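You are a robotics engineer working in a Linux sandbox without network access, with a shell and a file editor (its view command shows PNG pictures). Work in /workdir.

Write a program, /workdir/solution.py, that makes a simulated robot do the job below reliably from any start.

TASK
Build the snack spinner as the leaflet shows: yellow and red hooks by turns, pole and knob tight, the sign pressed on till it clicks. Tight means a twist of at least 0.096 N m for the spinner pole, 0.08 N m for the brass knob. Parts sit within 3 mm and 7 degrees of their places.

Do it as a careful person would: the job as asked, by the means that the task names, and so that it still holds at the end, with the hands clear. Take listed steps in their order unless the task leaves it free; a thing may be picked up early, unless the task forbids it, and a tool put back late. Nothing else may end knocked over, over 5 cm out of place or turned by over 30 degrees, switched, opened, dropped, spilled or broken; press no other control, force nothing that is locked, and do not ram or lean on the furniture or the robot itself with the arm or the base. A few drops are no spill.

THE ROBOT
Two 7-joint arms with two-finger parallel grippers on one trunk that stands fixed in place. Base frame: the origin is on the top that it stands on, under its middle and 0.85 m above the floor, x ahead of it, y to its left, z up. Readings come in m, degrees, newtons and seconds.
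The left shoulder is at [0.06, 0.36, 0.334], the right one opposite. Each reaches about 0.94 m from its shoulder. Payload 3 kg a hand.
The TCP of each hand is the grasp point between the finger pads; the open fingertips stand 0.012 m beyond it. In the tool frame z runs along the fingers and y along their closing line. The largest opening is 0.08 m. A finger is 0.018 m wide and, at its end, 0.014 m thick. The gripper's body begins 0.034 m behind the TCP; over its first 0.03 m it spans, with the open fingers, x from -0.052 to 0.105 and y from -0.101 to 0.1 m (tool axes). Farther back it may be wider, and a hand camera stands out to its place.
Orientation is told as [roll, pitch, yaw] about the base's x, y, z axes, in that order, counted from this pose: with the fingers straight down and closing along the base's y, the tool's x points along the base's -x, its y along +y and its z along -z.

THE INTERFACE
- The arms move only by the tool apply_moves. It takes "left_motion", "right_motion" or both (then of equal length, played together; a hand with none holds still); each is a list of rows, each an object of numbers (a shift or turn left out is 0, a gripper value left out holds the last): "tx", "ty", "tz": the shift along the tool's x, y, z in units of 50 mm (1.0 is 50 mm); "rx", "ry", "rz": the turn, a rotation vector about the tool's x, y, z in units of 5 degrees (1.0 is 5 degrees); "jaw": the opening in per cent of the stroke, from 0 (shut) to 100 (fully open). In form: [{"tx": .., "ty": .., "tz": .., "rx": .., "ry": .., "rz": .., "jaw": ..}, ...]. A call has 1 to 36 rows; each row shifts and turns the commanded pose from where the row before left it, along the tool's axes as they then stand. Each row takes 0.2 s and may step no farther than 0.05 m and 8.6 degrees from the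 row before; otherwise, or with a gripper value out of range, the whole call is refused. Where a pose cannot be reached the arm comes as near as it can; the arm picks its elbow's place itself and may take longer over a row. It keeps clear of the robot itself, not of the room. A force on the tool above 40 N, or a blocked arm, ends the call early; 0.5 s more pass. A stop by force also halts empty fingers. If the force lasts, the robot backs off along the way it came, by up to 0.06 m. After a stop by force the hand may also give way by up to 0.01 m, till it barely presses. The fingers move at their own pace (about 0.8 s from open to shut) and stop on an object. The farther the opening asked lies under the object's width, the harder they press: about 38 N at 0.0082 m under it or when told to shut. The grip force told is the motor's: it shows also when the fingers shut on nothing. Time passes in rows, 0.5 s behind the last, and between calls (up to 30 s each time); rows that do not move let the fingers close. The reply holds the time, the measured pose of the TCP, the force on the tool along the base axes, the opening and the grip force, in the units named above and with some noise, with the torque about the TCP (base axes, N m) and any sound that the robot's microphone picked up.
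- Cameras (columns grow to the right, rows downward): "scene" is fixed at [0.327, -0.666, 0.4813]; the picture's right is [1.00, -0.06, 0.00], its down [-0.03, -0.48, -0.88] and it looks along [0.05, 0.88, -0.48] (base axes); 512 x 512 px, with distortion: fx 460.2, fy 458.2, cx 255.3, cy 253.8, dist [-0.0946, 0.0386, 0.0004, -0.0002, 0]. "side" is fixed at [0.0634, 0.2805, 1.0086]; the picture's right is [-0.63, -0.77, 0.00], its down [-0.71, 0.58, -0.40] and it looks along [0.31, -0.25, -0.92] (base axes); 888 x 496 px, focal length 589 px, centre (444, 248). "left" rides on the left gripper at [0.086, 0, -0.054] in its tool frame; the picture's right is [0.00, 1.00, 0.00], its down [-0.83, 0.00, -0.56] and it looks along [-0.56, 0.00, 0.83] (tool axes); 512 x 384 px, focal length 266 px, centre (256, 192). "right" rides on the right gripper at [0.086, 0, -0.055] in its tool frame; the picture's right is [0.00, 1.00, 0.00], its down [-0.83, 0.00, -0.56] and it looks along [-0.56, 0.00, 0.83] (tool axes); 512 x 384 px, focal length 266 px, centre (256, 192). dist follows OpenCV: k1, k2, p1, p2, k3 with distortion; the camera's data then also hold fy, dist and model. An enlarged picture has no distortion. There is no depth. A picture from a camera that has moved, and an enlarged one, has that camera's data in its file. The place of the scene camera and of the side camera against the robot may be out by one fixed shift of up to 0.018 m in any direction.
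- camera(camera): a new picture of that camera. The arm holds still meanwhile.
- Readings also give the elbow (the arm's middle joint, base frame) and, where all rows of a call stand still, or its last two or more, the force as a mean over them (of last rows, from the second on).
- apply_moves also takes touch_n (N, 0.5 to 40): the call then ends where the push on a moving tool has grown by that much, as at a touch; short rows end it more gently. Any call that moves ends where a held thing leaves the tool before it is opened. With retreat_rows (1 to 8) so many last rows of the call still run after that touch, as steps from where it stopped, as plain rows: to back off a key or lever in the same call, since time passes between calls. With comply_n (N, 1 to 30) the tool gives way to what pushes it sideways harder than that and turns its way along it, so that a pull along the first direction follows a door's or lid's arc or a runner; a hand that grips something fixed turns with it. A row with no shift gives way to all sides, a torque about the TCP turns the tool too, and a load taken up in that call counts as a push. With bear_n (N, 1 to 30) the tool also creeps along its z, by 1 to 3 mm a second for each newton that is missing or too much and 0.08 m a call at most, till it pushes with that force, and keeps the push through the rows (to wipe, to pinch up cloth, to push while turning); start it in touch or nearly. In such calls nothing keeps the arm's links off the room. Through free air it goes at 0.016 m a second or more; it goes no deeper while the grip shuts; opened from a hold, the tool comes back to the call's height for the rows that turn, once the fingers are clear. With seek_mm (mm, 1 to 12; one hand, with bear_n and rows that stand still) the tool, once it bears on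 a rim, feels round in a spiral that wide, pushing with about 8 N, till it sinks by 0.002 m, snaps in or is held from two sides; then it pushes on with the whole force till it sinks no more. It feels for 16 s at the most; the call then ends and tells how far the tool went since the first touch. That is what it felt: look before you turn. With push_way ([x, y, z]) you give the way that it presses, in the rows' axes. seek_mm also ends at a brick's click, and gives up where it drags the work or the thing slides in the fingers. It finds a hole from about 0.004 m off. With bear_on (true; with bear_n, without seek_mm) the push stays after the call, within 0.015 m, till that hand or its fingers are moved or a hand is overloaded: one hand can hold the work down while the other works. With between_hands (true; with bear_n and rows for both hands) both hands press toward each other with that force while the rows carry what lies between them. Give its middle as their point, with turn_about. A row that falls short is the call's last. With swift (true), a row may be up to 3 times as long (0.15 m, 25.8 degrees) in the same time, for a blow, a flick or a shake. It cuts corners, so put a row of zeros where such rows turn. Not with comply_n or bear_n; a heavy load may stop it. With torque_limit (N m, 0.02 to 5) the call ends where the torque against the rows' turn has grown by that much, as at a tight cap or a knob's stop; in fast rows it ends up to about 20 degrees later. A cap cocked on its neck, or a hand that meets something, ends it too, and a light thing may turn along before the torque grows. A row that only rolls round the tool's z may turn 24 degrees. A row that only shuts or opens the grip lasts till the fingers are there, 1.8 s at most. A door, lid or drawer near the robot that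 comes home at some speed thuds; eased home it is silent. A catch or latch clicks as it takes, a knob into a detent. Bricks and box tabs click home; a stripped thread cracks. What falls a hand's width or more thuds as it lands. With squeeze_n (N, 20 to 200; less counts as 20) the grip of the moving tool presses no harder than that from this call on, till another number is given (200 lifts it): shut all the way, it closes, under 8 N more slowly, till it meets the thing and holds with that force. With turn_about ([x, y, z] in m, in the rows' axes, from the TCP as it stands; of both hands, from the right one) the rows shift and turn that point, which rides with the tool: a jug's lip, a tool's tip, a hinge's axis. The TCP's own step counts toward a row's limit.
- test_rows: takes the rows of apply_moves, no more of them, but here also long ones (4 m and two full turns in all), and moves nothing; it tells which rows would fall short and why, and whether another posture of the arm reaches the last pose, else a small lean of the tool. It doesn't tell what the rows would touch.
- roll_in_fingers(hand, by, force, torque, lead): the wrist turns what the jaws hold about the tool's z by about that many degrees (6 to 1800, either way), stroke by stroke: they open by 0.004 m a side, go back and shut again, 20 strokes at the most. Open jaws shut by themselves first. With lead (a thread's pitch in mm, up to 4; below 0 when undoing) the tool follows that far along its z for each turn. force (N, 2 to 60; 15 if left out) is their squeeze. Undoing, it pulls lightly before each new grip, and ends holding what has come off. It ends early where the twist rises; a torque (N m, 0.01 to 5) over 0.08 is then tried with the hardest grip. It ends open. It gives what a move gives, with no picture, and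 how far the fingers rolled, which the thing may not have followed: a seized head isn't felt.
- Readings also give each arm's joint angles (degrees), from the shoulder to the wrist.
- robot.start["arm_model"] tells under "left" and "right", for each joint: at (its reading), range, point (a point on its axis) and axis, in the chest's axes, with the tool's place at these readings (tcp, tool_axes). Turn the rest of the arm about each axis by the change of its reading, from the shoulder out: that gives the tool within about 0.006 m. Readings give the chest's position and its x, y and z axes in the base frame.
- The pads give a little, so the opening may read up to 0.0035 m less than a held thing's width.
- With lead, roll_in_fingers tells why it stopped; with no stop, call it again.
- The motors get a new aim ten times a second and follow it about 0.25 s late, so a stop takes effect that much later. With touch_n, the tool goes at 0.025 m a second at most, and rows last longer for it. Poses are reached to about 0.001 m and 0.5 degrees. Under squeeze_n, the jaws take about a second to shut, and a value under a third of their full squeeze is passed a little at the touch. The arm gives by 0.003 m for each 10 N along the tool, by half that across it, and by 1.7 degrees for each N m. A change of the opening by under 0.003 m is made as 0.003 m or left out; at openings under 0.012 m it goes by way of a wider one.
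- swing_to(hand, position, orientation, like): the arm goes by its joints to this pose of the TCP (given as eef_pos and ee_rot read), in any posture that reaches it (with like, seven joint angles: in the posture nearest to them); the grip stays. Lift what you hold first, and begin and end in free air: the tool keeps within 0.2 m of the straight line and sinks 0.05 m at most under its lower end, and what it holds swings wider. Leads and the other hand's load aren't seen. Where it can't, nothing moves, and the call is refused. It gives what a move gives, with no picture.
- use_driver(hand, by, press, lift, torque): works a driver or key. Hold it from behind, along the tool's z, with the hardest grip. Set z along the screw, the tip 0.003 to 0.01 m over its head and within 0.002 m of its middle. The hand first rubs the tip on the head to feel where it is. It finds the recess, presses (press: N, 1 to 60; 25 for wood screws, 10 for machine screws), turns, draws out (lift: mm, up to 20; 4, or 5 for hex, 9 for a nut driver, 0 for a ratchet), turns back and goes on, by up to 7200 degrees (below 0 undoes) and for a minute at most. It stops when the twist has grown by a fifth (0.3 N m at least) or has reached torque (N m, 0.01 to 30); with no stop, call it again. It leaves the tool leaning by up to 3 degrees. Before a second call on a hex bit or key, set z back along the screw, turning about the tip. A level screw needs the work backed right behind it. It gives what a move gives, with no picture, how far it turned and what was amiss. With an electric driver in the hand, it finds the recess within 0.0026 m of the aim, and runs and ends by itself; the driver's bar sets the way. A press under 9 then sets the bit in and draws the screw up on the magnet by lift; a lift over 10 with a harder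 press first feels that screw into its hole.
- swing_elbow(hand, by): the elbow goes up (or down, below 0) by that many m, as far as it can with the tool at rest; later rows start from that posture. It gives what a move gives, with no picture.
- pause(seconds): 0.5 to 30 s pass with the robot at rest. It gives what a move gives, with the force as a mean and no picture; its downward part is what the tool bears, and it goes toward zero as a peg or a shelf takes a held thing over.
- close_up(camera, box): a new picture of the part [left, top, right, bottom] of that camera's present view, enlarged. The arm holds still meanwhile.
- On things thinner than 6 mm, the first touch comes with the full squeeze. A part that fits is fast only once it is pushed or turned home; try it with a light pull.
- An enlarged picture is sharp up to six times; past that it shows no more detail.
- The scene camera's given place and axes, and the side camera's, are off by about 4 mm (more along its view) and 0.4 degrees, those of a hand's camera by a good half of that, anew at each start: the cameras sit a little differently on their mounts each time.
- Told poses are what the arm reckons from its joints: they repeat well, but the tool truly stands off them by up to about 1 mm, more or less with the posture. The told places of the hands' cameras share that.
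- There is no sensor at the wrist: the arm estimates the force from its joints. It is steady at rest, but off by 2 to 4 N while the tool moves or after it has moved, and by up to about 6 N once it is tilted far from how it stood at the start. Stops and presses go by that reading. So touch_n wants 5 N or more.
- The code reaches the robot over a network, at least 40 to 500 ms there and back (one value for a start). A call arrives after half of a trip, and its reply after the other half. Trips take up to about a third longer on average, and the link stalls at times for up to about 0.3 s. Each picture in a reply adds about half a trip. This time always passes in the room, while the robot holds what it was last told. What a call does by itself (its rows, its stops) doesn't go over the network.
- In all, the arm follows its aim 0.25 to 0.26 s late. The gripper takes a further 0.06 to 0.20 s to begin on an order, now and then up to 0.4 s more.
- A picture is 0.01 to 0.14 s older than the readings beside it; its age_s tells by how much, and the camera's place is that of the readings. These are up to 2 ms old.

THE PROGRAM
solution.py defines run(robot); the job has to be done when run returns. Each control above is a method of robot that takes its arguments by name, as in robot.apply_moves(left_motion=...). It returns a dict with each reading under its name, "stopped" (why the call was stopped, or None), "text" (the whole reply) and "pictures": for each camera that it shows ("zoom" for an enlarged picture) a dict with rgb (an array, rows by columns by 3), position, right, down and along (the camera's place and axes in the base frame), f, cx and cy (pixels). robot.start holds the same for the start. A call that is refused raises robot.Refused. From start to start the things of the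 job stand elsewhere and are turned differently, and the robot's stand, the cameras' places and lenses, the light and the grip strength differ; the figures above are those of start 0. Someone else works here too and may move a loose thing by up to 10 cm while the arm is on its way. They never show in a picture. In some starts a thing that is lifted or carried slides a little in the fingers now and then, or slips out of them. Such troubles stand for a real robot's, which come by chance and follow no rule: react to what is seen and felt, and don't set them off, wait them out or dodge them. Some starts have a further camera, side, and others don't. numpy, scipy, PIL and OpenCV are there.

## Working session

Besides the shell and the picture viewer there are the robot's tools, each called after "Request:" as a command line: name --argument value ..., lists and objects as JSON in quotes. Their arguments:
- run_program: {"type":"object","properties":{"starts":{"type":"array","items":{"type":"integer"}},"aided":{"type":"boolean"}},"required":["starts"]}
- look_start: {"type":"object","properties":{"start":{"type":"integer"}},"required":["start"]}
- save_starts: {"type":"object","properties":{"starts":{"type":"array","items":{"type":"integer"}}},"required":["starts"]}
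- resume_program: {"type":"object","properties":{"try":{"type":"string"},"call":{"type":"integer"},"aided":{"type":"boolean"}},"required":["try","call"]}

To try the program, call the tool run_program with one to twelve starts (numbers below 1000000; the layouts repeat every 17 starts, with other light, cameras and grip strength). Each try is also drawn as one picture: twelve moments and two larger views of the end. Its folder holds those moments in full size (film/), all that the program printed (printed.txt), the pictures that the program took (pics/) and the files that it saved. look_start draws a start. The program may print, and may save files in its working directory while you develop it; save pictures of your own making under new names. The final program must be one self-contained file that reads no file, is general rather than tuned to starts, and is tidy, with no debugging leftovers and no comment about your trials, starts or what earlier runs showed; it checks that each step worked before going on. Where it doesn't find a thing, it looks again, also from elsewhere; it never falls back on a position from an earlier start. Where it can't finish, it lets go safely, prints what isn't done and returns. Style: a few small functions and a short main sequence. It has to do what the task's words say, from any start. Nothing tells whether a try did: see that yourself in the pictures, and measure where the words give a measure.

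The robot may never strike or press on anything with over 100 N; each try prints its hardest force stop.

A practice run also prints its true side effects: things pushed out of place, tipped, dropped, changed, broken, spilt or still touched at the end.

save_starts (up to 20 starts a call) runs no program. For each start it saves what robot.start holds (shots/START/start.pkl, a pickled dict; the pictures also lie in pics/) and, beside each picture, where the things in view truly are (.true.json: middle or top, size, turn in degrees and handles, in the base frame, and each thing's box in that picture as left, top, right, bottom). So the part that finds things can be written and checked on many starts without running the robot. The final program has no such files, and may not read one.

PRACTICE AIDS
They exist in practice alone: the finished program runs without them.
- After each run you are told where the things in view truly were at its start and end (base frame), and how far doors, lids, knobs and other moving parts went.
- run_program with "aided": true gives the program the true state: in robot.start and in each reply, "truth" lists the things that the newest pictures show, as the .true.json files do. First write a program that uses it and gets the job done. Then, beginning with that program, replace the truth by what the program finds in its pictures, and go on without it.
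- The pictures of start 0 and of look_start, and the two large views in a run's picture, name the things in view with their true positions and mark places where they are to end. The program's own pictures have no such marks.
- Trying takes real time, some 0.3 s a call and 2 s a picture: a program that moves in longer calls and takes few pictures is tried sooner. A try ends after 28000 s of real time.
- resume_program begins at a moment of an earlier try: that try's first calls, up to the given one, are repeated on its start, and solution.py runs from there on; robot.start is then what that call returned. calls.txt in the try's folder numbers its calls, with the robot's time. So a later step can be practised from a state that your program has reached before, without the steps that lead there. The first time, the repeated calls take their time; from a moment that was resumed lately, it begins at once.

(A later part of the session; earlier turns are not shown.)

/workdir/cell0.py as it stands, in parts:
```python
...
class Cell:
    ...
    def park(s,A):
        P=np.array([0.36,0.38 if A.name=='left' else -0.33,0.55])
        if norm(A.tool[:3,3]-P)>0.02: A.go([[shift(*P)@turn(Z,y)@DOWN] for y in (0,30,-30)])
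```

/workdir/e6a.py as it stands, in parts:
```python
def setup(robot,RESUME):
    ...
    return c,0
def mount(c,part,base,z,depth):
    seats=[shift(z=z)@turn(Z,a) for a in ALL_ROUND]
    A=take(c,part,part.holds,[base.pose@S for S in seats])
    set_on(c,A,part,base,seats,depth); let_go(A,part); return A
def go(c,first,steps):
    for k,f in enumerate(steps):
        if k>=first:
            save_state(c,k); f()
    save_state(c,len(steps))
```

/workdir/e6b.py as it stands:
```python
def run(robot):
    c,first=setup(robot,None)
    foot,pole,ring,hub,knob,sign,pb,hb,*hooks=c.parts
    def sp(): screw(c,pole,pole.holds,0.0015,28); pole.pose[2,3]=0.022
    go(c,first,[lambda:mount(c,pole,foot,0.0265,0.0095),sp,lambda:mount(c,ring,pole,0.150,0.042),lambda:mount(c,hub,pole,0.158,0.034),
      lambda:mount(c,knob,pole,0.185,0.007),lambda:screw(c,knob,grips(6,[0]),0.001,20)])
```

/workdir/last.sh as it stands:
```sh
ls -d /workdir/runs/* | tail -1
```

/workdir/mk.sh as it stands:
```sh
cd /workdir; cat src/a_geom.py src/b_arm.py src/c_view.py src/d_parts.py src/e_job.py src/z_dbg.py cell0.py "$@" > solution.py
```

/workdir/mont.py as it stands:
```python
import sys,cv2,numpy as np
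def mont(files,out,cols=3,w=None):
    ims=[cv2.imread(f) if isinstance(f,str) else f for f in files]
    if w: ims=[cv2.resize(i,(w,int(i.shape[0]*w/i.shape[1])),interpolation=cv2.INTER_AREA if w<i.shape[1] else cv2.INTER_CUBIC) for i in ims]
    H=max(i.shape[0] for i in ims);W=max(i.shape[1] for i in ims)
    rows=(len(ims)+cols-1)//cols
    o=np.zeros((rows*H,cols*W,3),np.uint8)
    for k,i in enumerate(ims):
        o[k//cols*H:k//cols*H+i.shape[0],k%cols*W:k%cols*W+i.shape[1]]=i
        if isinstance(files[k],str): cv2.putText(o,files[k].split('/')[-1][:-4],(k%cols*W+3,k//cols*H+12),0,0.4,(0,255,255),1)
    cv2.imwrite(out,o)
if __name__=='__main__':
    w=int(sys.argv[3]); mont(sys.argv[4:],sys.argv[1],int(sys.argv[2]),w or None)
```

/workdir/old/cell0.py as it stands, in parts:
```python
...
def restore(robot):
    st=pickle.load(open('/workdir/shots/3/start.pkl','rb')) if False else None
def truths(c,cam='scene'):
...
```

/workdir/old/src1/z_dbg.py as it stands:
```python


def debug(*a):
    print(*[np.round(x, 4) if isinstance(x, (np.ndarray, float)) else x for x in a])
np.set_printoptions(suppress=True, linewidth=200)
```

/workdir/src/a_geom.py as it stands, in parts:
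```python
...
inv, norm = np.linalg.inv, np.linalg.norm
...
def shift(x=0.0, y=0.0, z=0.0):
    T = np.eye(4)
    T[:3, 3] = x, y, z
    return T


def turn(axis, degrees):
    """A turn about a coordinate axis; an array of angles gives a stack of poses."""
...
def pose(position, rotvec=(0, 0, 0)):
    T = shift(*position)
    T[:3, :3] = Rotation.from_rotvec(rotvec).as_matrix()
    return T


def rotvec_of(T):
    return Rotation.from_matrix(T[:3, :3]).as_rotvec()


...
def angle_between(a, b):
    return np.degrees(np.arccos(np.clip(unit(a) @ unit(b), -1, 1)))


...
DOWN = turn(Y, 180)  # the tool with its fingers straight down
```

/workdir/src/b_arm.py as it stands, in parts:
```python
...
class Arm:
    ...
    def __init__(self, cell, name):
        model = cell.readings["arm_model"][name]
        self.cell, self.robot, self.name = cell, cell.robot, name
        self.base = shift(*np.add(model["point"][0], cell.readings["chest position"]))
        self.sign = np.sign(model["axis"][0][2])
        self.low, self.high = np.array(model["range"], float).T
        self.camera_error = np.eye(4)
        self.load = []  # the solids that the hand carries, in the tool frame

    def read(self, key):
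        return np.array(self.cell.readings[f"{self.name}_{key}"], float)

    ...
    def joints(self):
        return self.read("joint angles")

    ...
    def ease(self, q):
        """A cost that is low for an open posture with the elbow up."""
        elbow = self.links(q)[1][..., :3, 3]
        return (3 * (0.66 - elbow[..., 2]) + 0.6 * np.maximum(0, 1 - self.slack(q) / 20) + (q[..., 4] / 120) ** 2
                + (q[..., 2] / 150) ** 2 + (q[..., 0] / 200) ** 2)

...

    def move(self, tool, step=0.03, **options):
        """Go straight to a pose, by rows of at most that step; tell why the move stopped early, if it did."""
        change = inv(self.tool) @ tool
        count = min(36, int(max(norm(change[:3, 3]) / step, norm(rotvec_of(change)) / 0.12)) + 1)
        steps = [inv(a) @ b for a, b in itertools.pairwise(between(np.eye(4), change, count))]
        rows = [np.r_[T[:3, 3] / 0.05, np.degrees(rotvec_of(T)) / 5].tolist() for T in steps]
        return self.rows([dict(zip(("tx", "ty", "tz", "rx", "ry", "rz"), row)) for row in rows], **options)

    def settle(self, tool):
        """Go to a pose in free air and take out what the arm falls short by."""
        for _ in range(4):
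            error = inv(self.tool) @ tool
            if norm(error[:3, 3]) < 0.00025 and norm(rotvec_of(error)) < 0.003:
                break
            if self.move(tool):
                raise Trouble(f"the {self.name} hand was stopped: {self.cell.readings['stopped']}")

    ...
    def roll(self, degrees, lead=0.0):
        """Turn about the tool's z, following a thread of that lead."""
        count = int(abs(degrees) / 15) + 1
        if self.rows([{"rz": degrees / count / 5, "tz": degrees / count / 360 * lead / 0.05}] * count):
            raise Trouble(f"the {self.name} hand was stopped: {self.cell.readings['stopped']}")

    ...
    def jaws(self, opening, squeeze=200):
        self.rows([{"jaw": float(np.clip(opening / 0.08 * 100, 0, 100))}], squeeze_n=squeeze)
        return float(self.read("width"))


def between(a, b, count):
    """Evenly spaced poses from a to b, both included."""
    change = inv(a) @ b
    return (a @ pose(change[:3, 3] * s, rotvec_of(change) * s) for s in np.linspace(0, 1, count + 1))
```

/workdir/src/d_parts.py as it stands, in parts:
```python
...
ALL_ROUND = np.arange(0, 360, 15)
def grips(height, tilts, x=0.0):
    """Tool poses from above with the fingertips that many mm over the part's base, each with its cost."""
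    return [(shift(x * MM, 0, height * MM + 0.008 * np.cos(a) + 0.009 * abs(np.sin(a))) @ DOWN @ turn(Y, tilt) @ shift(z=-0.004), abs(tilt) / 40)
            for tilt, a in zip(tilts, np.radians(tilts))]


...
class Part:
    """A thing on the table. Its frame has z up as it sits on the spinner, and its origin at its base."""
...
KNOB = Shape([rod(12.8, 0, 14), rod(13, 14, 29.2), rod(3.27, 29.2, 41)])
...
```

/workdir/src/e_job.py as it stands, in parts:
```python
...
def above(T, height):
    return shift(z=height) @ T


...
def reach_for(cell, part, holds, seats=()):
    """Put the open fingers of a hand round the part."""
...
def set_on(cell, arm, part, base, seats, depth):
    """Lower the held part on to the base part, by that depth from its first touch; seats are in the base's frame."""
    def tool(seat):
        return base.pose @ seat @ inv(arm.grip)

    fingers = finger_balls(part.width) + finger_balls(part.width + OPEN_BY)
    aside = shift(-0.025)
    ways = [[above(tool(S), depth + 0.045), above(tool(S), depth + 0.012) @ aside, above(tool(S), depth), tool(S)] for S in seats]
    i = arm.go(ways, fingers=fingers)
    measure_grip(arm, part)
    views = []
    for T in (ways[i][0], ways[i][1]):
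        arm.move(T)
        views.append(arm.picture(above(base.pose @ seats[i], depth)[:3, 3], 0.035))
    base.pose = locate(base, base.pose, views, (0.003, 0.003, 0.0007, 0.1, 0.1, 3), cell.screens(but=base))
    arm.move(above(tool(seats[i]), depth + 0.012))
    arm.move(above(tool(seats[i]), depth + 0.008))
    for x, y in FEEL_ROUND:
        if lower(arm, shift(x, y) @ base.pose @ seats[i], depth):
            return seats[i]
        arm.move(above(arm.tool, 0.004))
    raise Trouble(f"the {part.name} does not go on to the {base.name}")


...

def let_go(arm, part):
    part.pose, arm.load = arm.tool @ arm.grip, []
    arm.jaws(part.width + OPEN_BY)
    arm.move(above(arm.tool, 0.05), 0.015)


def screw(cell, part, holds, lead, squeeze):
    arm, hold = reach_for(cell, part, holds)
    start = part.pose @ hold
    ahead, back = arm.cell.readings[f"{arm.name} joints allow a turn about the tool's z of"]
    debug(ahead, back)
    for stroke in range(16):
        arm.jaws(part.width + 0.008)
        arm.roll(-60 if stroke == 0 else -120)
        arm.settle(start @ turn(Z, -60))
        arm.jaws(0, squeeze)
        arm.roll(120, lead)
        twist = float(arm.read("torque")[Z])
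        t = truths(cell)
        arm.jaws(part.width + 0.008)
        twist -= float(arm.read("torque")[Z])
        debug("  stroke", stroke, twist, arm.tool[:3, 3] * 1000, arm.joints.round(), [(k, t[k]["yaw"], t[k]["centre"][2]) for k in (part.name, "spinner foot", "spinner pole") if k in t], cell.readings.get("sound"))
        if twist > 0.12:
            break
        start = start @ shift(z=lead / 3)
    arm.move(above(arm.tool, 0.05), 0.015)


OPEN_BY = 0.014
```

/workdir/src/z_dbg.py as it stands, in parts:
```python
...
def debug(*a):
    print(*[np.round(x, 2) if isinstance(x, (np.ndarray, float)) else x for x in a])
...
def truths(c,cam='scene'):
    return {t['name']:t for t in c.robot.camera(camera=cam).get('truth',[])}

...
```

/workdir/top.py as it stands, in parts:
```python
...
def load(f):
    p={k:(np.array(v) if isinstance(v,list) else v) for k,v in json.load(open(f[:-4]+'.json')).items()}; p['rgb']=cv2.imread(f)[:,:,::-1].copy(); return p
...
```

```bash
cd /workdir && python3 - <<'E'
s=open('src/b_arm.py').read()
s=s.replace('''+ (q[..., 2] / 150) ** 2 + (q[..., 0] / 200) ** 2)''','''+ (q[..., 2] / 150) ** 2 + (q[..., 0] / 200) ** 2 + ((q[..., 6] - (self.low[6] + self.high[6]) / 2) / 160) ** 2)''')
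open('src/b_arm.py','w').write(s)
import pickle
st=pickle.load(open('shots/3/start.pkl','rb')); print(st['arm_model']['right']['range'],st['arm_model']['left']['range'])
E
sed -i "s#setup(robot,None)#setup(robot,'/workdir/runs/023_start3/ck1.pkl')#" e6b.py; sh mk.sh e6a.py e6b.py; sed -n 40,46p runs/023_start3/calls.txt | cut -c1-100
```

```text
[[-164.0, 164.0], [-99.0, 99.0], [-164.0, 164.0], [6.0, 174.0], [-164.0, 164.0], [-33.0, 179.0], [-209.0, 119.0]] [[-164.0, 164.0], [-99.0, 99.0], [-164.0, 164.0], [6.0, 174.0], [-164.0, 164.0], [-33.0, 179.0], [-209.0, 119.0]]
40 45.6 s apply_moves
41 46.7 s apply_moves
42 48.2 s apply_moves
43 49.1 s apply_moves
44 50.9 s swing_to
45 52.8 s swing_to
46 53.0 s close_up
```

Request:
resume_program --try "023_start3" --call 43 --aided true

```text
start 3: the program crashed; ended at 278 s after 192 calls; force stops 0; side effects: spinner ring is still touched; picture: runs/024_start3/film.png
truly, at the start (base frame, m): spinner foot middle [0.274, 0.104, 0.018], turned -131.0 degrees; bearing ring middle [0.259, -0.153, 0.014], turned 135.0 degrees; spinner hub middle [0.356, -0.095, 0.021], turned -87.0 degrees; yellow hook middle [0.245, 0.354, 0.023], turned -90.0 degrees; yellow hook middle [0.285, 0.354, 0.023], turned -90.0 degrees; red hook middle [0.325, 0.354, 0.023], turned -90.0 degrees; red hook middle [0.365, 0.354, 0.023], turned -90.0 degrees; yellow hook middle [0.405, 0.354, 0.023], turned -90.0 degrees; red hook middle [0.445, 0.354, 0.023], turned -90.0 degrees; spinner pole middle [0.389, -0.163, 0.106], turned -87.0 degrees; brass knob middle [0.325, -0.174, 0.023], turned 39.0 degrees; snack sign middle [0.447, -0.116, 0.042], turned -87.0 degrees; spinner leaflet middle [0.62, 0.066, 0.133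], turned -88.0 degrees; right curtain middle [0.176, 0.723, 0.359], slid to 0.6446 (shut 0.0, open 0.806); hook board middle [0.345, 0.35, 0.011], turned -90.0 degrees; bean packet middle [0.18, 0.59, 0.06], turned -90.0 degrees
truly, at the end (base frame, m): spinner foot middle [0.274, 0.104, 0.018], turned -131.0 degrees; bearing ring middle [0.269, 0.085, 0.217], turned -147.0 degrees; spinner hub middle [0.356, -0.095, 0.021], turned -87.0 degrees; yellow hook middle [0.245, 0.354, 0.023], turned -90.0 degrees; yellow hook middle [0.285, 0.354, 0.023], turned -90.0 degrees; red hook middle [0.325, 0.354, 0.023], turned -90.0 degrees; red hook middle [0.365, 0.354, 0.023], turned -90.0 degrees; yellow hook middle [0.405, 0.354, 0.023], turned -90.0 degrees; red hook middle [0.445, 0.354, 0.023], turned -90.0 degrees; spinner pole middle [0.263, 0.131, 0.122], turned -143.0 degrees; brass knob middle [0.324, -0.172, 0.023], turned 121.0 degrees; snack sign middle [0.447, -0.116, 0.042], turned -87.0 degrees; crown cap middle [0.392, -0.351, 0.273], turned -76.0 degrees; crown cap middle [0.49, -0.343, 0.273], turned -52.0 degrees; pole board middle [0.357, -0.12, 0.011], turned -87.0 degrees; crown cap middle [0.421, -0.485, 0.273], turned -98.0 degrees
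truly, parts that move: right curtain slides from 0 (shut) to 806 (open) mm: 644.6 at the start, 644.6 to 644.6 on the way, 644.6 at the end; ring pull turns from 0 (shut) to 85 (open) degrees: -0 at the start, -0 to -0 on the way, -0 at the end
ne
  stroke 14 0.0 [271.9 107.3 182.2] [ 15.  11.  50. 135. -13.  38.  26.] [('spinner pole', -143.0, 0.122), ('spinner foot', -131.0, 0.018), ('spinner pole', -143.0, 0.122)] None
  stroke 15 -0.02 [271.9 107.5 181.4] [ 15.  11.  50. 134. -13.  39.  26.] [('spinner pole', -143.0, 0.122), ('spinner foot', -131.0, 0.018), ('spinner pole', -143.0, 0.122)] None
== checkpoint 2 call 213 t 249.7
grip bearing ring left 5.34 tilt 30.0 [ 48.  29.  26. 125. -72.  43. -49.]
  locate bearing ring 0.83 [ 258.77 -151.91   10.24] [ 0.93 -0.61  0.24] [-0.2  0.2 -0. ]
  shut t=269 [ 256.5 -152.3   26.8] F [-0.7  1.5  1. ] w 24.7 g 28.9 | None | 
  held bearing ring 0.75 [-0.46 -0.01 -0.25] [ 0.  -0.3  0.1] [np.float64(0.75), np.float64(0.75), np.float64(0.23)]
  locate spinner pole 0.21 [271.52 110.78  22.03] [-0.15 -2.2   0.02] [ 0.  0. -0.]
Traceback (most recent call last):
  File "solution.py", line 888, in run
    go(c,first,[lambda:mount(c,pole,foot,0.0265,0.0095),sp,lambda:mount(c,ring,pole,0.150,0.042),lambda:mount(c,hub,pole,0.158,0.034),
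    ~~^^^^^^^^^^^^^^^^^^^^^^^^^^^^^^^^^^^^^^^^^^^^^^^^^^^^^^^^^^^^^^^^^^^^^^^^^^^^^^^^^^^^^^^^^^^^^^^^^^^^^^^^^^^^^^^^^^^^^^^^^^^^^^^^
  File "solution.py", line 882, in go
    save_state(c,k); f()
                     ~^^
  File "solution.py", line 888, in <lambda>
    go(c,first,[lambda:mount(c,pole,foot,0.0265,0.0095),sp,lambda:mount(c,ring,pole,0.150,0.042),lambda:mount(c,hub,pole,0.158,0.034),
                                                                  ~~~~~^^^^^^^^^^^^^^^^^^^^^^^^^
  File "solution.py", line 878, in mount
    set_on(c,A,part,base,seats,depth); let_go(A,part); return A
    ~~~~~~^^^^^^^^^^^^^^^^^^^^^^^^^^^
  File "solution.py", line 732, in set_on
    base.pose = locate(base, base.pose, views, (0.003, 0.003, 0.0007, 0.1, 0.1, 3), cell.screens(but=base))
                ~~~~~~^^^^^^^^^^^^^^^^^^^^^^^^^^^^^^^^^^^^^^^^^^^^^^^^^^^^^^^^^^^^^^^^^^^^^^^^^^^^^^^^^^^^^
  File "solution.py", line 655, in locate
    raise Trouble(f"the {part.name} is not where it was")
<run_path>.Trouble: the spinner pole is not where it was
```

```bash
cd /workdir && cut -c1-200 runs/024_start3/printed.txt | head -14; ls runs/024_start3 | head -30
```

```text
== checkpoint 1 call 43 t 48.2
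grip spinner pole right 0.65 tilt 0.0 [-18.   3.  83. 133.  -4.  47. -41.]
  locate spinner pole 0.46 [273.08 109.22  25.47] [-3.59 -4.18  0.07] [-0.1  0.6 -0. ]
150.0 -210.0
  stroke 0 0.01 [272.1 106.5 189.6] [ 10.  10.  56. 135. -14.  39.  26.] [('spinner pole', -143.0, 0.122), ('spinner foot', -131.0, 0.018), ('spinner pole', -143.0, 0.122)] None
  stroke 1 0.01 [272.1 107.  188.5] [ 11.  11.  55. 134. -14.  40.  26.] [('spinner pole', -143.0, 0.122), ('spinner foot', -131.0, 0.018), ('spinner pole', -143.0, 0.122)] None
  stroke 2 0.0 [272.7 107.2 188.3] [ 11.  11.  54. 134. -14.  39.  26.] [('spinner pole', -143.0, 0.122), ('spinner foot', -131.0, 0.018), ('spinner pole', -143.0, 0.122)] None
  stroke 3 0.01 [272.3 107.1 188.1] [ 11.  10.  54. 135. -13.  39.  26.] [('spinner pole', -143.0, 0.122), ('spinner foot', -131.0, 0.018), ('spinner pole', -143.0, 0.122)] None
  stroke 4 0.01 [272.5 106.8 187.3] [ 11.  11.  54. 135. -14.  39.  26.] [('spinner pole', -143.0, 0.122), ('spinner foot', -131.0, 0.018), ('spinner pole', -143.0, 0.122)] None
  stroke 5 0.0 [272.5 107.  186.8] [ 12.  11.  53. 134. -14.  39.  27.] [('spinner pole', -143.0, 0.122), ('spinner foot', -131.0, 0.018), ('spinner pole', -143.0, 0.122)] None
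  stroke 6 -0.01 [271.9 107.  186.4] [ 12.  10.  53. 135. -14.  39.  26.] [('spinner pole', -143.0, 0.122), ('spinner foot', -131.0, 0.018), ('spinner pole', -143.0, 0.122)] None
  stroke 7 0.01 [271.6 107.2 185.6] [ 12.  11.  53. 135. -13.  39.  26.] [('spinner pole', -143.0, 0.122), ('spinner foot', -131.0, 0.018), ('spinner pole', -143.0, 0.122)] None
  stroke 8 0.0 [272.  107.5 185.3] [ 13.  11.  52. 135. -13.  38.  26.] [('spinner pole', -143.0, 0.122), ('spinner foot', -131.0, 0.018), ('spinner pole', -143.0, 0.122)] None
  stroke 9 0.01 [272.1 107.3 184.7] [ 13.  11.  52. 135. -13.  38.  26.] [('spinner pole', -143.0, 0.122), ('spinner foot', -131.0, 0.018), ('spinner pole', -143.0, 0.122)] None
calls.txt
ck1.pkl
ck2.pkl
film
film.png
k000.jpg
k001.jpg
k002.jpg
k003.jpg
k004.jpg
k005.jpg
pics
printed.txt
solution.py
```

View /workdir/runs/024_start3/film.png

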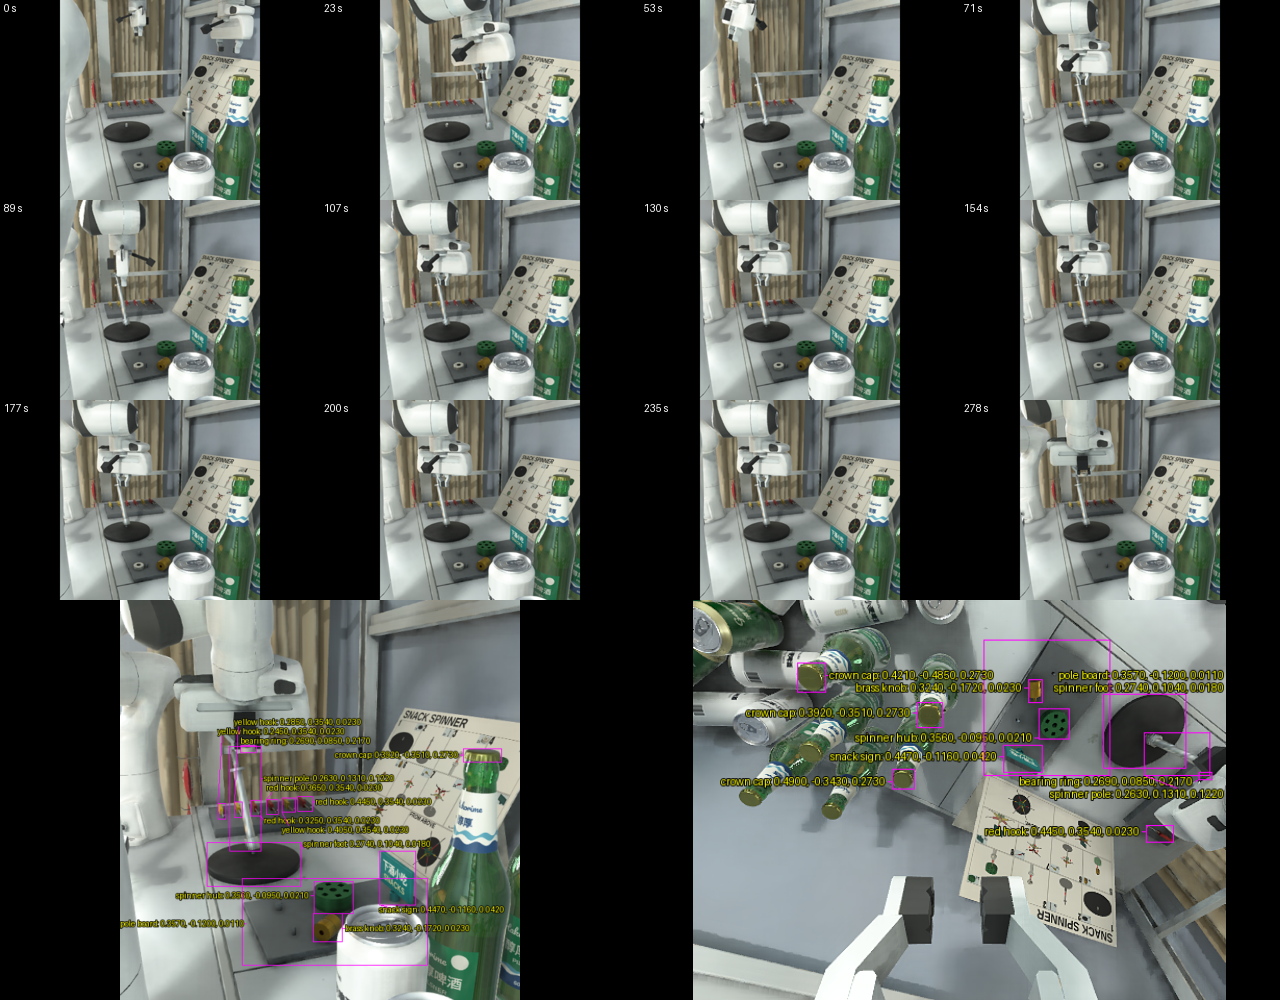

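```bash
cd /workdir && python3 - <<'E'
s=open('src/b_arm.py').read()
a=s.index('    def move(self'); b=s.index('    def settle')
s=s[:a]+'''    def follow(self, poses, **options):
        """Go through these poses, a row for each; tell why the move stopped early, if it did."""
        steps = [inv(a) @ b for a, b in itertools.pairwise([self.tool, *poses])]
        rows = [np.r_[T[:3, 3] / 0.05, np.degrees(rotvec_of(T)) / 5].tolist() for T in steps]
        return self.rows([dict(zip(("tx", "ty", "tz", "rx", "ry", "rz"), row)) for row in rows], **options)

    def move(self, tool, step=0.03, **options):
        """Go straight to a pose, by rows of at most that step."""
        change = inv(self.tool) @ tool
        count = min(36, int(max(norm(change[:3, 3]) / step, norm(rotvec_of(change)) / 0.12)) + 1)
        return self.follow(list(between(self.tool, tool, count))[1:], **options)

'''+s[b:]
open('src/b_arm.py','w').write(s)
s=open('src/e_job.py').read()
a=s.index('def screw('); b=s.index('OPEN_BY = ')
s=s[:a]+'''def screw(cell, arm, part, hold, lead, squeeze):
    """Turn the part that is between the fingers, stroke by stroke, until they slip on it."""
    start, slips = part.pose @ hold, 0
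    for stroke in range(20):
        arm.jaws(0, squeeze)
        if stroke == 0:
            arm.follow([part.pose @ turn(Z, -a) @ shift(z=-a / 360 * lead) @ inv(part.pose) @ arm.tool for a in range(8, 121, 8)])
        else:
            arm.roll(120, lead)
        twist = float(arm.read("torque")[Z]); snd = cell.readings["text"].count("crack")
        t = truths(cell)
        arm.jaws(part.width + 0.008)
        twist -= float(arm.read("torque")[Z])
        debug("  stroke", stroke, twist, arm.tool[:3, 3] * 1000, arm.joints.round(), [(t[k]["yaw"], t[k]["centre"][2]) for k in (part.name, "spinner foot") if k in t], snd)
        slips = slips + 1 if twist > 0.08 else 0
        if slips == 2:
            break
        arm.roll(-120, lead)
        arm.settle(start)
    arm.load = []
    arm.move(above(arm.tool, 0.05), 0.015)


'''+s[b:]
s=s.replace('''def let_go(arm, part):
    part.pose, arm.load = arm.tool @ arm.grip, []
''','''def let_go(arm, part):
    arm.load = []
''').replace('''            return seats[i]
''','''            part.pose = base.pose @ seats[i]
            return seats[i]
''')
open('src/e_job.py','w').write(s)
s=open('e6a.py').read()
s=s.replace("def mount(c,part,base,z,depth):","def mount(c,part,base,z,depth,go=True):").replace("; let_go(A,part); return A","\n    if go: let_go(A,part)\n    return A")
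open('e6a.py','w').write(s)
E
cat > e6b.py <<'E'
def run(robot):
    c,first=setup(robot,None)
    foot,pole,ring,hub,knob,sign,pb,hb,*hooks=c.parts
    def sp():
        A=mount(c,pole,foot,0.0265,0.0095,False); screw(c,A,pole,pole.holds[0][0],0.0015,28); pole.pose[2,3]=0.022
    def sk():
        A,h=reach_for(c,Part('brass knob',KNOB,[],26,[],ALL_ROUND) if 0 else knob,grips(6,[0])); screw(c,A,knob,h,0.001,20)
    go(c,first,[sp,lambda:mount(c,ring,pole,0.150,0.042),lambda:mount(c,hub,pole,0.158,0.034),
      lambda:mount(c,knob,pole,0.185,0.007),sk])
E
sh mk.sh e6a.py e6b.py
```

```text
(no output)
```

Request:
run_program --starts '[3]' --aided true

```text
start 3: the program crashed; ended at 278 s after 227 calls; force stops 0; side effects: spinner knob is still touched; picture: runs/025_start3/film.png
truly, at the start (base frame, m): spinner foot middle [0.274, 0.104, 0.018], turned -131.0 degrees; bearing ring middle [0.259, -0.153, 0.014], turned 135.0 degrees; spinner hub middle [0.356, -0.095, 0.021], turned -87.0 degrees; yellow hook middle [0.245, 0.354, 0.023], turned -90.0 degrees; yellow hook middle [0.285, 0.354, 0.023], turned -90.0 degrees; red hook middle [0.325, 0.354, 0.023], turned -90.0 degrees; red hook middle [0.365, 0.354, 0.023], turned -90.0 degrees; yellow hook middle [0.405, 0.354, 0.023], turned -90.0 degrees; red hook middle [0.445, 0.354, 0.023], turned -90.0 degrees; spinner pole middle [0.389, -0.163, 0.106], turned -87.0 degrees; brass knob middle [0.325, -0.174, 0.023], turned 39.0 degrees; snack sign middle [0.447, -0.116, 0.042], turned -87.0 degrees; spinner leaflet middle [0.62, 0.066, 0.133], turned -88.0 degrees; right curtain middle [0.176, 0.723, 0.359], slid to 0.6446 (shut 0.0, open 0.806); hook board middle [0.345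, 0.35, 0.011], turned -90.0 degrees; bean packet middle [0.18, 0.59, 0.06], turned -90.0 degrees
truly, at the end (base frame, m): spinner foot middle [0.28, 0.103, 0.018], turned -149.0 degrees; bearing ring middle [0.281, 0.103, 0.176], turned -146.0 degrees; spinner hub middle [0.28, 0.103, 0.191], turned -131.0 degrees; yellow hook middle [0.245, 0.354, 0.023], turned -90.0 degrees; yellow hook middle [0.285, 0.354, 0.023], turned -90.0 degrees; red hook middle [0.325, 0.354, 0.023], turned -90.0 degrees; red hook middle [0.365, 0.354, 0.023], turned -90.0 degrees; yellow hook middle [0.405, 0.354, 0.023], turned -90.0 degrees; red hook middle [0.445, 0.354, 0.023], turned -90.0 degrees; spinner pole middle [0.28, 0.103, 0.118], turned -119.0 degrees; brass knob middle [0.283, 0.1, 0.234], turned -62.0 degrees; snack sign middle [0.447, -0.116, 0.042], turned -87.0 degrees; crown cap middle [0.392, -0.351, 0.273], turned -76.0 degrees; crown cap middle [0.49, -0.343, 0.273], turned -52.0 degrees; pole board middle [0.358, -0.121, 0.011], turned -87.0 degrees; crown cap middle [0.421, -0.485, 0.273], turned -98.0 degrees
truly, parts that move: right curtain slides from 0 (shut) to 806 (open) mm: 644.6 at the start, 644.6 to 644.6 on the way, 644.6 at the end; ring pull turns from 0 (shut) to 85 (open) degrees: -0 at the start, -0 to -0 on the way, -0 at the end
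3 [355.86 -94.64   9.85] [-0.37 -0.13 -0.15] [ 0.2 -0.1 -0.5]
  shut t=221 [355.  -94.   27.6] F [1.8 0.5 0.4] w 57.0 g 28.8 | None | 
  held spinner hub 0.89 [ 0.27 -0.28  0.63] [-0.3  0.1 -0. ] [np.float64(0.89), np.float64(0.89), np.float64(0.89), np.float64(0.89)]
  locate spinner pole 0.78 [281.1  102.72  22.01] [ 1.15  1.83 -0.08] [0.1 0.  0. ]
    -0.5,0.1,-42.0 0.7,-0.3,-40.8 -0.4,0.2,-39.4 -0.3,0.0,-38.1 0.6,-0.3,-36.9 -0.4,-0.1,-35.2 -0.3,-0.2,-33.4 0.5,-0.3,-32.0 -0.7,-0.2,-30.6
  down t=246 [280.9 104.2 197.9] F [ 0.6  1.8 -1.5] w 57.0 g 29.0 | stopped in row 2 (right hand): the force on the tool changed by as muc | 
  left [-0.41 -0.19  0.56]
== checkpoint 3 call 204 t 248.5
grip brass knob left 4.63 tilt 90.0 [ 45.  33.  18. 116. -18.  33. -65.]
  locate brass knob 0.65 [ 309.15 -188.69   21.51] [ 1.49 -3.62 -1.55] [-0.6 -0.5  0. ]
  shut t=267 [ 321.7 -178.    22.2] F [-1.6  2.3 -0.4] w 25.1 g 28.7 | None | 
  held brass knob 0.6 [-0.    0.23 -0.35] [-0.  -0.9  0.1] [np.float64(0.6), np.float64(0.6), np.float64(0.47), np.float64(0.44), np.float64(0.34)]
  locate spinner pole 0.0 [280.1  102.72  22.01] [ 0.19 -0.98  0.  ] [-0. -0.  0.]
Traceback (most recent call last):
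  File "solution.py", line 899, in run
    go(c,first,[sp,lambda:mount(c,ring,pole,0.150,0.042),lambda:mount(c,hub,pole,0.158,0.034),
    ~~^^^^^^^^^^^^^^^^^^^^^^^^^^^^^^^^^^^^^^^^^^^^^^^^^^^^^^^^^^^^^^^^^^^^^^^^^^^^^^^^^^^^^^^^
  File "solution.py", line 890, in go
    save_state(c,k); f()
                     ~^^
  File "solution.py", line 900, in <lambda>
    lambda:mount(c,knob,pole,0.185,0.007),sk])
           ~~~~~^^^^^^^^^^^^^^^^^^^^^^^^^
  File "solution.py", line 884, in mount
    set_on(c,A,part,base,seats,depth)
    ~~~~~~^^^^^^^^^^^^^^^^^^^^^^^^^^^
  File "solution.py", line 736, in set_on
    base.pose = locate(base, base.pose, views, (0.003, 0.003, 0.0007, 0.1, 0.1, 3), cell.screens(but=base))
                ~~~~~~^^^^^^^^^^^^^^^^^^^^^^^^^^^^^^^^^^^^^^^^^^^^^^^^^^^^^^^^^^^^^^^^^^^^^^^^^^^^^^^^^^^^^
  File "solution.py", line 659, in locate
    raise Trouble(f"the {part.name} is not where it was")
<run_path>.Trouble: the spinner pole is not where it was
```

```bash
cd /workdir && cut -c1-220 $(sh last.sh)/printed.txt | sed 's/np.float64//g' | head -70
```

```text
cal left 0.89 [-0.67  0.89 -0.86] [ 0.02 -0.01  0.01]
cal right 0.79 [ 1.74 -0.45 -4.4 ] [0.02 0.07 0.09]
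== checkpoint 0 call 5 t 1.6
grip spinner pole left 1.6 tilt 0.0 [ 44.  19.  15. 110.  -6.  52. -25.]
  locate spinner pole 0.74 [ 387.85 -161.48    9.79] [-1.58 -1.07 -0.21] [-0.   0.2  0. ]
  shut t=21 [ 387.8 -162.2  174.4] F [-0.6  1.2  0.6] w 9.9 g 29.4 | None | 
  held spinner pole 0.64 [-0.94  0.16 -0.5 ] [-0.   0.4  0. ] [(0.64), (0.64), (0.64), (0.63), (0.6)]
  locate spinner foot 0.73 [272.92 105.51   0.01] [-0.43 -1.8   0.01] [ 0.  0. -0.]
    -1.2,-0.3,-17.6 0.3,-0.5,-16.5 0.7,0.4,-14.9 -0.6,-0.4,-13.6 -0.2,0.5,-11.8 0.6,-0.7,-10.2 -0.2,0.7,-9.1 -0.5,-0.4,-7.5 -0.1,-0.3,-6.3
  down t=43 [273.4 104.9 190.3] F [ 1.1  0.  -0.2] w 9.9 g 29.2 | stopped in row 2 (left hand): the force on the tool changed by as much | 
  left [-1.24  1.15  0.7 ]
  stroke 0 0.1 [270.7 105.  191.3] [  61.  -25.  -13.  167.   -8.   37. -165.] [(140.0, 0.123), (-134.0, 0.019)] 0
  stroke 1 0.01 [272.1 102.5 190.8] [  61.  -24.  -13.  167.   -9.   37. -164.] [(19.0, 0.122), (-134.0, 0.019)] 0
  stroke 2 0.04 [272.5 103.9 191.1] [  62.  -24.  -14.  167.   -8.   37. -165.] [(-101.0, 0.122), (-134.0, 0.019)] 0
  stroke 3 -0.12 [272.9 103.4 191.2] [  62.  -24.  -14.  167.   -9.   37. -164.] [(139.0, 0.121), (-134.0, 0.019)] 0
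  stroke 4 -0.03 [271.5 102.1 191. ] [  63.  -24.  -14.  167.   -9.   37. -164.] [(18.0, 0.12), (-134.0, 0.018)] 0
  stroke 5 -0.05 [270.9 102.9 190.7] [  63.  -24.  -14.  167.  -10.   37. -164.] [(-102.0, 0.12), (-135.0, 0.018)] 0
  stroke 6 -0.1 [271.1 103.4 189. ] [  63.  -24.  -15.  167.  -10.   37. -164.] [(138.0, 0.119), (-135.0, 0.018)] 0
  stroke 7 -0.03 [271.7 104.4 190.8] [  63.  -24.  -15.  167.  -10.   37. -164.] [(19.0, 0.119), (-135.0, 0.018)] 0
  stroke 8 0.07 [271.  104.6 189.8] [  63.  -24.  -15.  167.  -10.   37. -164.] [(-94.0, 0.118), (-136.0, 0.018)] 0
  stroke 9 0.2 [273.5 106.5 190.2] [  63.  -24.  -16.  167.  -10.   37. -164.] [(-109.0, 0.118), (-139.0, 0.018)] 0
  stroke 10 0.11 [274.7 107.2 190.6] [  63.  -24.  -15.  167.  -10.   38. -164.] [(-119.0, 0.118), (-149.0, 0.018)] 0
== checkpoint 1 call 134 t 165.4
grip bearing ring left 5.43 tilt 30.0 [ 83.  26. -11. 127. -55.  30. -57.]
  locate bearing ring 0.83 [ 259.01 -151.6    10.29] [ 0.98 -1.    0.29] [-0.2  0.1  0. ]
  shut t=180 [ 256.6 -151.9   26.3] F [-1.7  0.7  1.3] w 24.7 g 29.0 | None | 
  held bearing ring 0.72 [-0.59  0.15 -0.48] [0.  0.3 0.1] [(0.72), (0.72), (0.24)]
  locate spinner pole 0.68 [279.53 104.2   22.09] [0.03 6.74 0.09] [-0.  0.  0.]
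    0.0,0.7,-49.4 -0.3,-0.3,-48.3 0.3,-0.4,-46.4 0.3,0.2,-44.7 0.5,0.1,-43.7 -0.6,0.3,-41.7 0.4,-0.0,-40.6 0.4,0.3,-39.2 -0.5,0.0,-37.7
  down t=202 [279.7 102.4 188.5] F [-0.6  0.5  0.2] w 24.3 g 29.5 | stopped in row 2 (left hand): the force on the tool changed by as much | 
  left [-0.46  0.4  -0.15]
== checkpoint 2 call 168 t 204.5
grip spinner hub right 2.46 tilt 15.0 [ 54.   9. -12. 154. -41.  20. -57.]
  locate spinner hub 0.93 [355.86 -94.64   9.85] [-0.37 -0.13 -0.15] [ 0.2 -0.1 -0.5]
  shut t=221 [355.  -94.   27.6] F [1.8 0.5 0.4] w 57.0 g 28.8 | None | 
  held spinner hub 0.89 [ 0.27 -0.28  0.63] [-0.3  0.1 -0. ] [(0.89), (0.89), (0.89), (0.89)]
  locate spinner pole 0.78 [281.1  102.72  22.01] [ 1.15  1.83 -0.08] [0.1 0.  0. ]
    -0.5,0.1,-42.0 0.7,-0.3,-40.8 -0.4,0.2,-39.4 -0.3,0.0,-38.1 0.6,-0.3,-36.9 -0.4,-0.1,-35.2 -0.3,-0.2,-33.4 0.5,-0.3,-32.0 -0.7,-0.2,-30.6
  down t=246 [280.9 104.2 197.9] F [ 0.6  1.8 -1.5] w 57.0 g 29.0 | stopped in row 2 (right hand): the force on the tool changed by as muc | 
  left [-0.41 -0.19  0.56]
== checkpoint 3 call 204 t 248.5
grip brass knob left 4.63 tilt 90.0 [ 45.  33.  18. 116. -18.  33. -65.]
  locate brass knob 0.65 [ 309.15 -188.69   21.51] [ 1.49 -3.62 -1.55] [-0.6 -0.5  0. ]
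  shut t=267 [ 321.7 -178.    22.2] F [-1.6  2.3 -0.4] w 25.1 g 28.7 | None | 
  held brass knob 0.6 [-0.    0.23 -0.35] [-0.  -0.9  0.1] [(0.6), (0.6), (0.47), (0.44), (0.34)]
  locate spinner pole 0.0 [280.1  102.72  22.01] [ 0.19 -0.98  0.  ] [-0. -0.  0.]
Traceback (most recent call last):
  File "solution.py", line 899, in run
    go(c,first,[sp,lambda:mount(c,ring,pole,0.150,0.042),lambda:mount(c,hub,pole,0.158,0.034),
    ~~^^^^^^^^^^^^^^^^^^^^^^^^^^^^^^^^^^^^^^^^^^^^^^^^^^^^^^^^^^^^^^^^^^^^^^^^^^^^^^^^^^^^^^^^
  File "solution.py", line 890, in go
    save_state(c,k); f()
                     ~^^
  File "solution.py", line 900, in <lambda>
    lambda:mount(c,knob,pole,0.185,0.007),sk])
           ~~~~~^^^^^^^^^^^^^^^^^^^^^^^^^
  File "solution.py", line 884, in mount
    set_on(c,A,part,base,seats,depth)
    ~~~~~~^^^^^^^^^^^^^^^^^^^^^^^^^^^
  File "solution.py", line 736, in set_on
    base.pose = locate(base, base.pose, views, (0.003, 0.003, 0.0007, 0.1, 0.1, 3), cell.screens(but=base))
                ~~~~~~^^^^^^^^^^^^^^^^^^^^^^^^^^^^^^^^^^^^^^^^^^^^^^^^^^^^^^^^^^^^^^^^^^^^^^^^^^^^^^^^^^^^^
  File "solution.py", line 659, in locate
    raise Trouble(f"the {part.name} is not where it was")
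```

```bash
cd /workdir && cat > e7.py <<'E'
def run(robot):
    c,first=setup(robot,None); R,L=c.arms
    for A,P in ((L,(0.273,0.105,0.25)),(L,(0.33,0.2,0.25)),(R,(0.273,0.105,0.25)),(R,(0.33,0.2,0.25))):
        c.park(A.other)
        ws=[[shift(*P)@turn(Z,a)@DOWN] for a in ALL_ROUND]
        S=ws[A.go(ws)][0]
        A.roll(-60); S=S@turn(Z,-60); A.settle(S)
        def e(): D=A.tool; return "%.1f,%.1f,%.1f/%.1f"%(*(D-S)[:3,3]*1000,angle_between(D[:3,2],S[:3,2]))
        out=[A.name,e()]
        for k in range(2):
            for d in (40,40,40,-120): A.roll(d); out.append(e())
        out.append('|')
        for d in (120,-120,120,-120): A.roll(d); out.append(e())
        out.append('| settled')
        for d in (120,120): A.settle(S); A.roll(d); out.append(e()); A.roll(-d)
        debug(*out,A.joints.round())
E
sh mk.sh e6a.py e7.py; python3 mont.py /tmp/m.png 4 400 runs/025_start3/k01[4-9].jpg runs/025_start3/k02*.jpg
```

```text
[ WARN:0@0.031] global loadsave.cpp:275 findDecoder imread_('runs/025_start3/k02*.jpg'): can't open/read file: check file path/integrity
Traceback (most recent call last):
  File "/workdir/mont.py", line 13, in <module>
    w=int(sys.argv[3]); mont(sys.argv[4:],sys.argv[1],int(sys.argv[2]),w or None)
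                        ~~~~^^^^^^^^^^^^^^^^^^^^^^^^^^^^^^^^^^^^^^^^^^^^^^^^^^^^^
  File "/workdir/mont.py", line 4, in mont
    if w: ims=[cv2.resize(i,(w,int(i.shape[0]*w/i.shape[1])),interpolation=cv2.INTER_AREA if w<i.shape[1] else cv2.INTER_CUBIC) for i in ims]
                                   ^^^^^^^
AttributeError: 'NoneType' object has no attribute 'shape'
```

Request:
run_program --starts '[3]' --aided true

```text
start 3: the program ran to its end; ended at 196 s after 126 calls; force stops 0; side effects: none; picture: runs/026_start3/film.png
truly, at the start (base frame, m): spinner foot middle [0.274, 0.104, 0.018], turned -131.0 degrees; bearing ring middle [0.259, -0.153, 0.014], turned 135.0 degrees; spinner hub middle [0.356, -0.095, 0.021], turned -87.0 degrees; yellow hook middle [0.245, 0.354, 0.023], turned -90.0 degrees; yellow hook middle [0.285, 0.354, 0.023], turned -90.0 degrees; red hook middle [0.325, 0.354, 0.023], turned -90.0 degrees; red hook middle [0.365, 0.354, 0.023], turned -90.0 degrees; yellow hook middle [0.405, 0.354, 0.023], turned -90.0 degrees; red hook middle [0.445, 0.354, 0.023], turned -90.0 degrees; spinner pole middle [0.389, -0.163, 0.106], turned -87.0 degrees; brass knob middle [0.325, -0.174, 0.023], turned 39.0 degrees; snack sign middle [0.447, -0.116, 0.042], turned -87.0 degrees; spinner leaflet middle [0.62, 0.066, 0.133], turned -88.0 degrees; right curtain middle [0.176, 0.723, 0.359], slid to 0.6446 (shut 0.0, open 0.806); hook board middle [0.345, 0.35, 0.011], turned -90.0 degrees; bean packet middle [0.18, 0.59, 0.06], turned -90.0 degrees
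truly, at the end (base frame, m): spinner foot middle [0.274, 0.104, 0.018], turned -131.0 degrees; bearing ring middle [0.259, -0.153, 0.014], turned 135.0 degrees; spinner hub middle [0.356, -0.095, 0.021], turned -87.0 degrees; yellow hook middle [0.245, 0.354, 0.023], turned -90.0 degrees; yellow hook middle [0.285, 0.354, 0.023], turned -90.0 degrees; red hook middle [0.325, 0.354, 0.023], turned -90.0 degrees; red hook middle [0.365, 0.354, 0.023], turned -90.0 degrees; yellow hook middle [0.405, 0.354, 0.023], turned -90.0 degrees; red hook middle [0.445, 0.354, 0.023], turned -90.0 degrees; spinner pole middle [0.389, -0.163, 0.106], turned -87.0 degrees; brass knob middle [0.325, -0.174, 0.023], turned 39.0 degrees; snack sign middle [0.447, -0.116, 0.042], turned -87.0 degrees; hook board middle [0.345, 0.35, 0.011], turned -90.0 degrees; spinner leaflet middle [0.62, 0.066, 0.133], turned -88.0 degrees; pole board middle [0.357, -0.12, 0.011], turned -87.0 degrees; right curtain middle [0.176, 0.723, 0.359], slid to 0.6446 (shut 0.0, open 0.806)
truly, parts that move: right curtain slides from 0 (shut) to 806 (open) mm: 644.6 at the start, 644.6 to 644.6 on the way, 644.6 at the end; ring pull turns from 0 (shut) to 85 (open) degrees: -0 at the start, -0 to -0 on the way, -0 at the end
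cal left 0.89 [-0.76  0.87 -0.83] [0.03 0.02 0.06]
cal right 0.79 [ 1.79 -0.49 -4.49] [0.02 0.07 0.09]
left 0.0,0.3,-0.6/0.1 -0.3,-0.2,-0.1/0.4 0.2,-0.4,0.0/0.1 0.1,-0.2,-0.1/0.1 0.4,-0.2,0.2/0.2 0.4,-0.3,-0.2/0.2 0.2,-0.3,-0.3/0.3 0.1,-0.2,0.0/0.5 0.4,-0.1,-0.4/0.2 | 0.2,-0.1,-0.6/0.3 0.6,-0.2,-0.6/0.3 0.3,-0.3,-0.5/0.1 0.7,-0.2,-0.5/0.3 | settled -0.4,0.6,0.1/0.3 -0.1,-0.2,-0.6/0.1 [ 20. -38.  33. 162.  24.  53.  92.]
left -0.4,0.0,-0.5/0.1 -0.1,-0.3,-0.2/0.2 -0.2,-0.5,-0.1/0.3 -0.1,-0.7,-0.4/0.3 -0.5,-0.3,-0.6/0.1 -0.1,-0.3,-0.1/0.2 -0.1,-0.4,0.0/0.2 0.0,-0.6,-0.9/0.4 -0.2,-0.3,0.1/0.2 | 0.0,-0.5,0.2/0.2 -0.3,-0.2,-0.6/0.1 0.0,-0.3,-0.9/0.1 -0.4,-0.3,-0.3/0.2 | settled 0.9,0.4,-0.4/0.1 0.0,-0.3,0.5/0.4 [  7. -40.  26. 165.  21.  54.  75.]
right -0.6,-0.8,-0.5/0.1 -0.6,-0.8,-0.5/0.1 -1.1,-0.8,-0.1/0.4 -0.3,-0.5,0.0/0.4 -0.4,-0.4,0.4/0.4 -0.6,-0.5,0.0/0.3 -0.1,-0.8,0.1/0.4 0.1,0.0,-0.1/0.4 -0.6,-0.6,0.2/0.5 | -0.7,-0.3,0.3/0.4 -0.6,-0.5,-0.1/0.4 -0.4,-0.5,0.1/0.4 -0.9,-0.5,-0.2/0.4 | settled -0.1,0.0,0.1/0.2 0.3,0.6,0.1/0.3 [ 17.  -0.  48. 132.   1.  48. -41.]
right 0.1,0.1,0.0/0.1 -0.4,-0.5,0.3/0.1 -1.0,-0.2,-0.3/0.1 -1.2,-0.3,0.4/0.1 -0.4,-0.1,0.5/0.0 -0.8,-0.1,0.4/0.1 -0.6,-0.2,0.0/0.1 -0.2,-0.3,-0.2/0.1 -0.5,0.1,0.0/0.1 | -0.3,-0.1,0.4/0.2 -0.2,0.0,0.2/0.1 -0.2,0.0,0.2/0.1 0.3,-0.5,-0.4/0.1 | settled -0.7,0.3,0.1/0.3 0.2,0.0,-0.4/0.1 [ 38.  20.  29. 108. -11.  56. -19.]
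```

View /tmp/m.png

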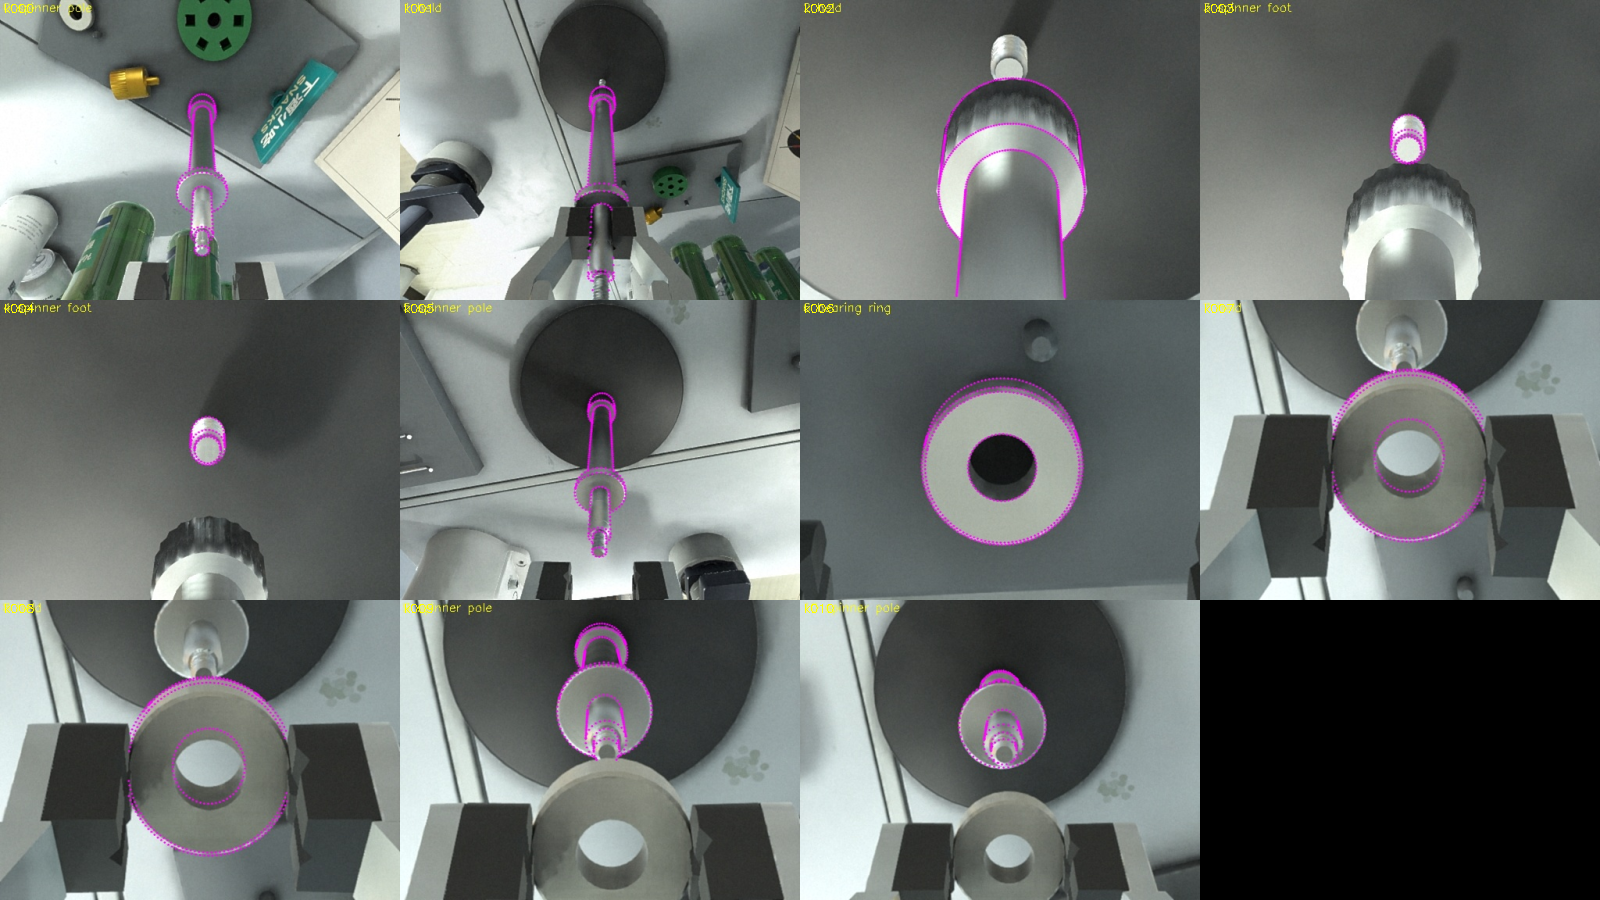

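```bash
cd /workdir && python3 mont.py /tmp/m.png 4 400 runs/025_start3/k01[0-9].jpg runs/025_start3/film/$(ls runs/025_start3/film | tail -1); ls runs/025_start3/film | tail -4
```

```text
08_159s.png
09_190s.png
10_235s.png
11_278s.png
```

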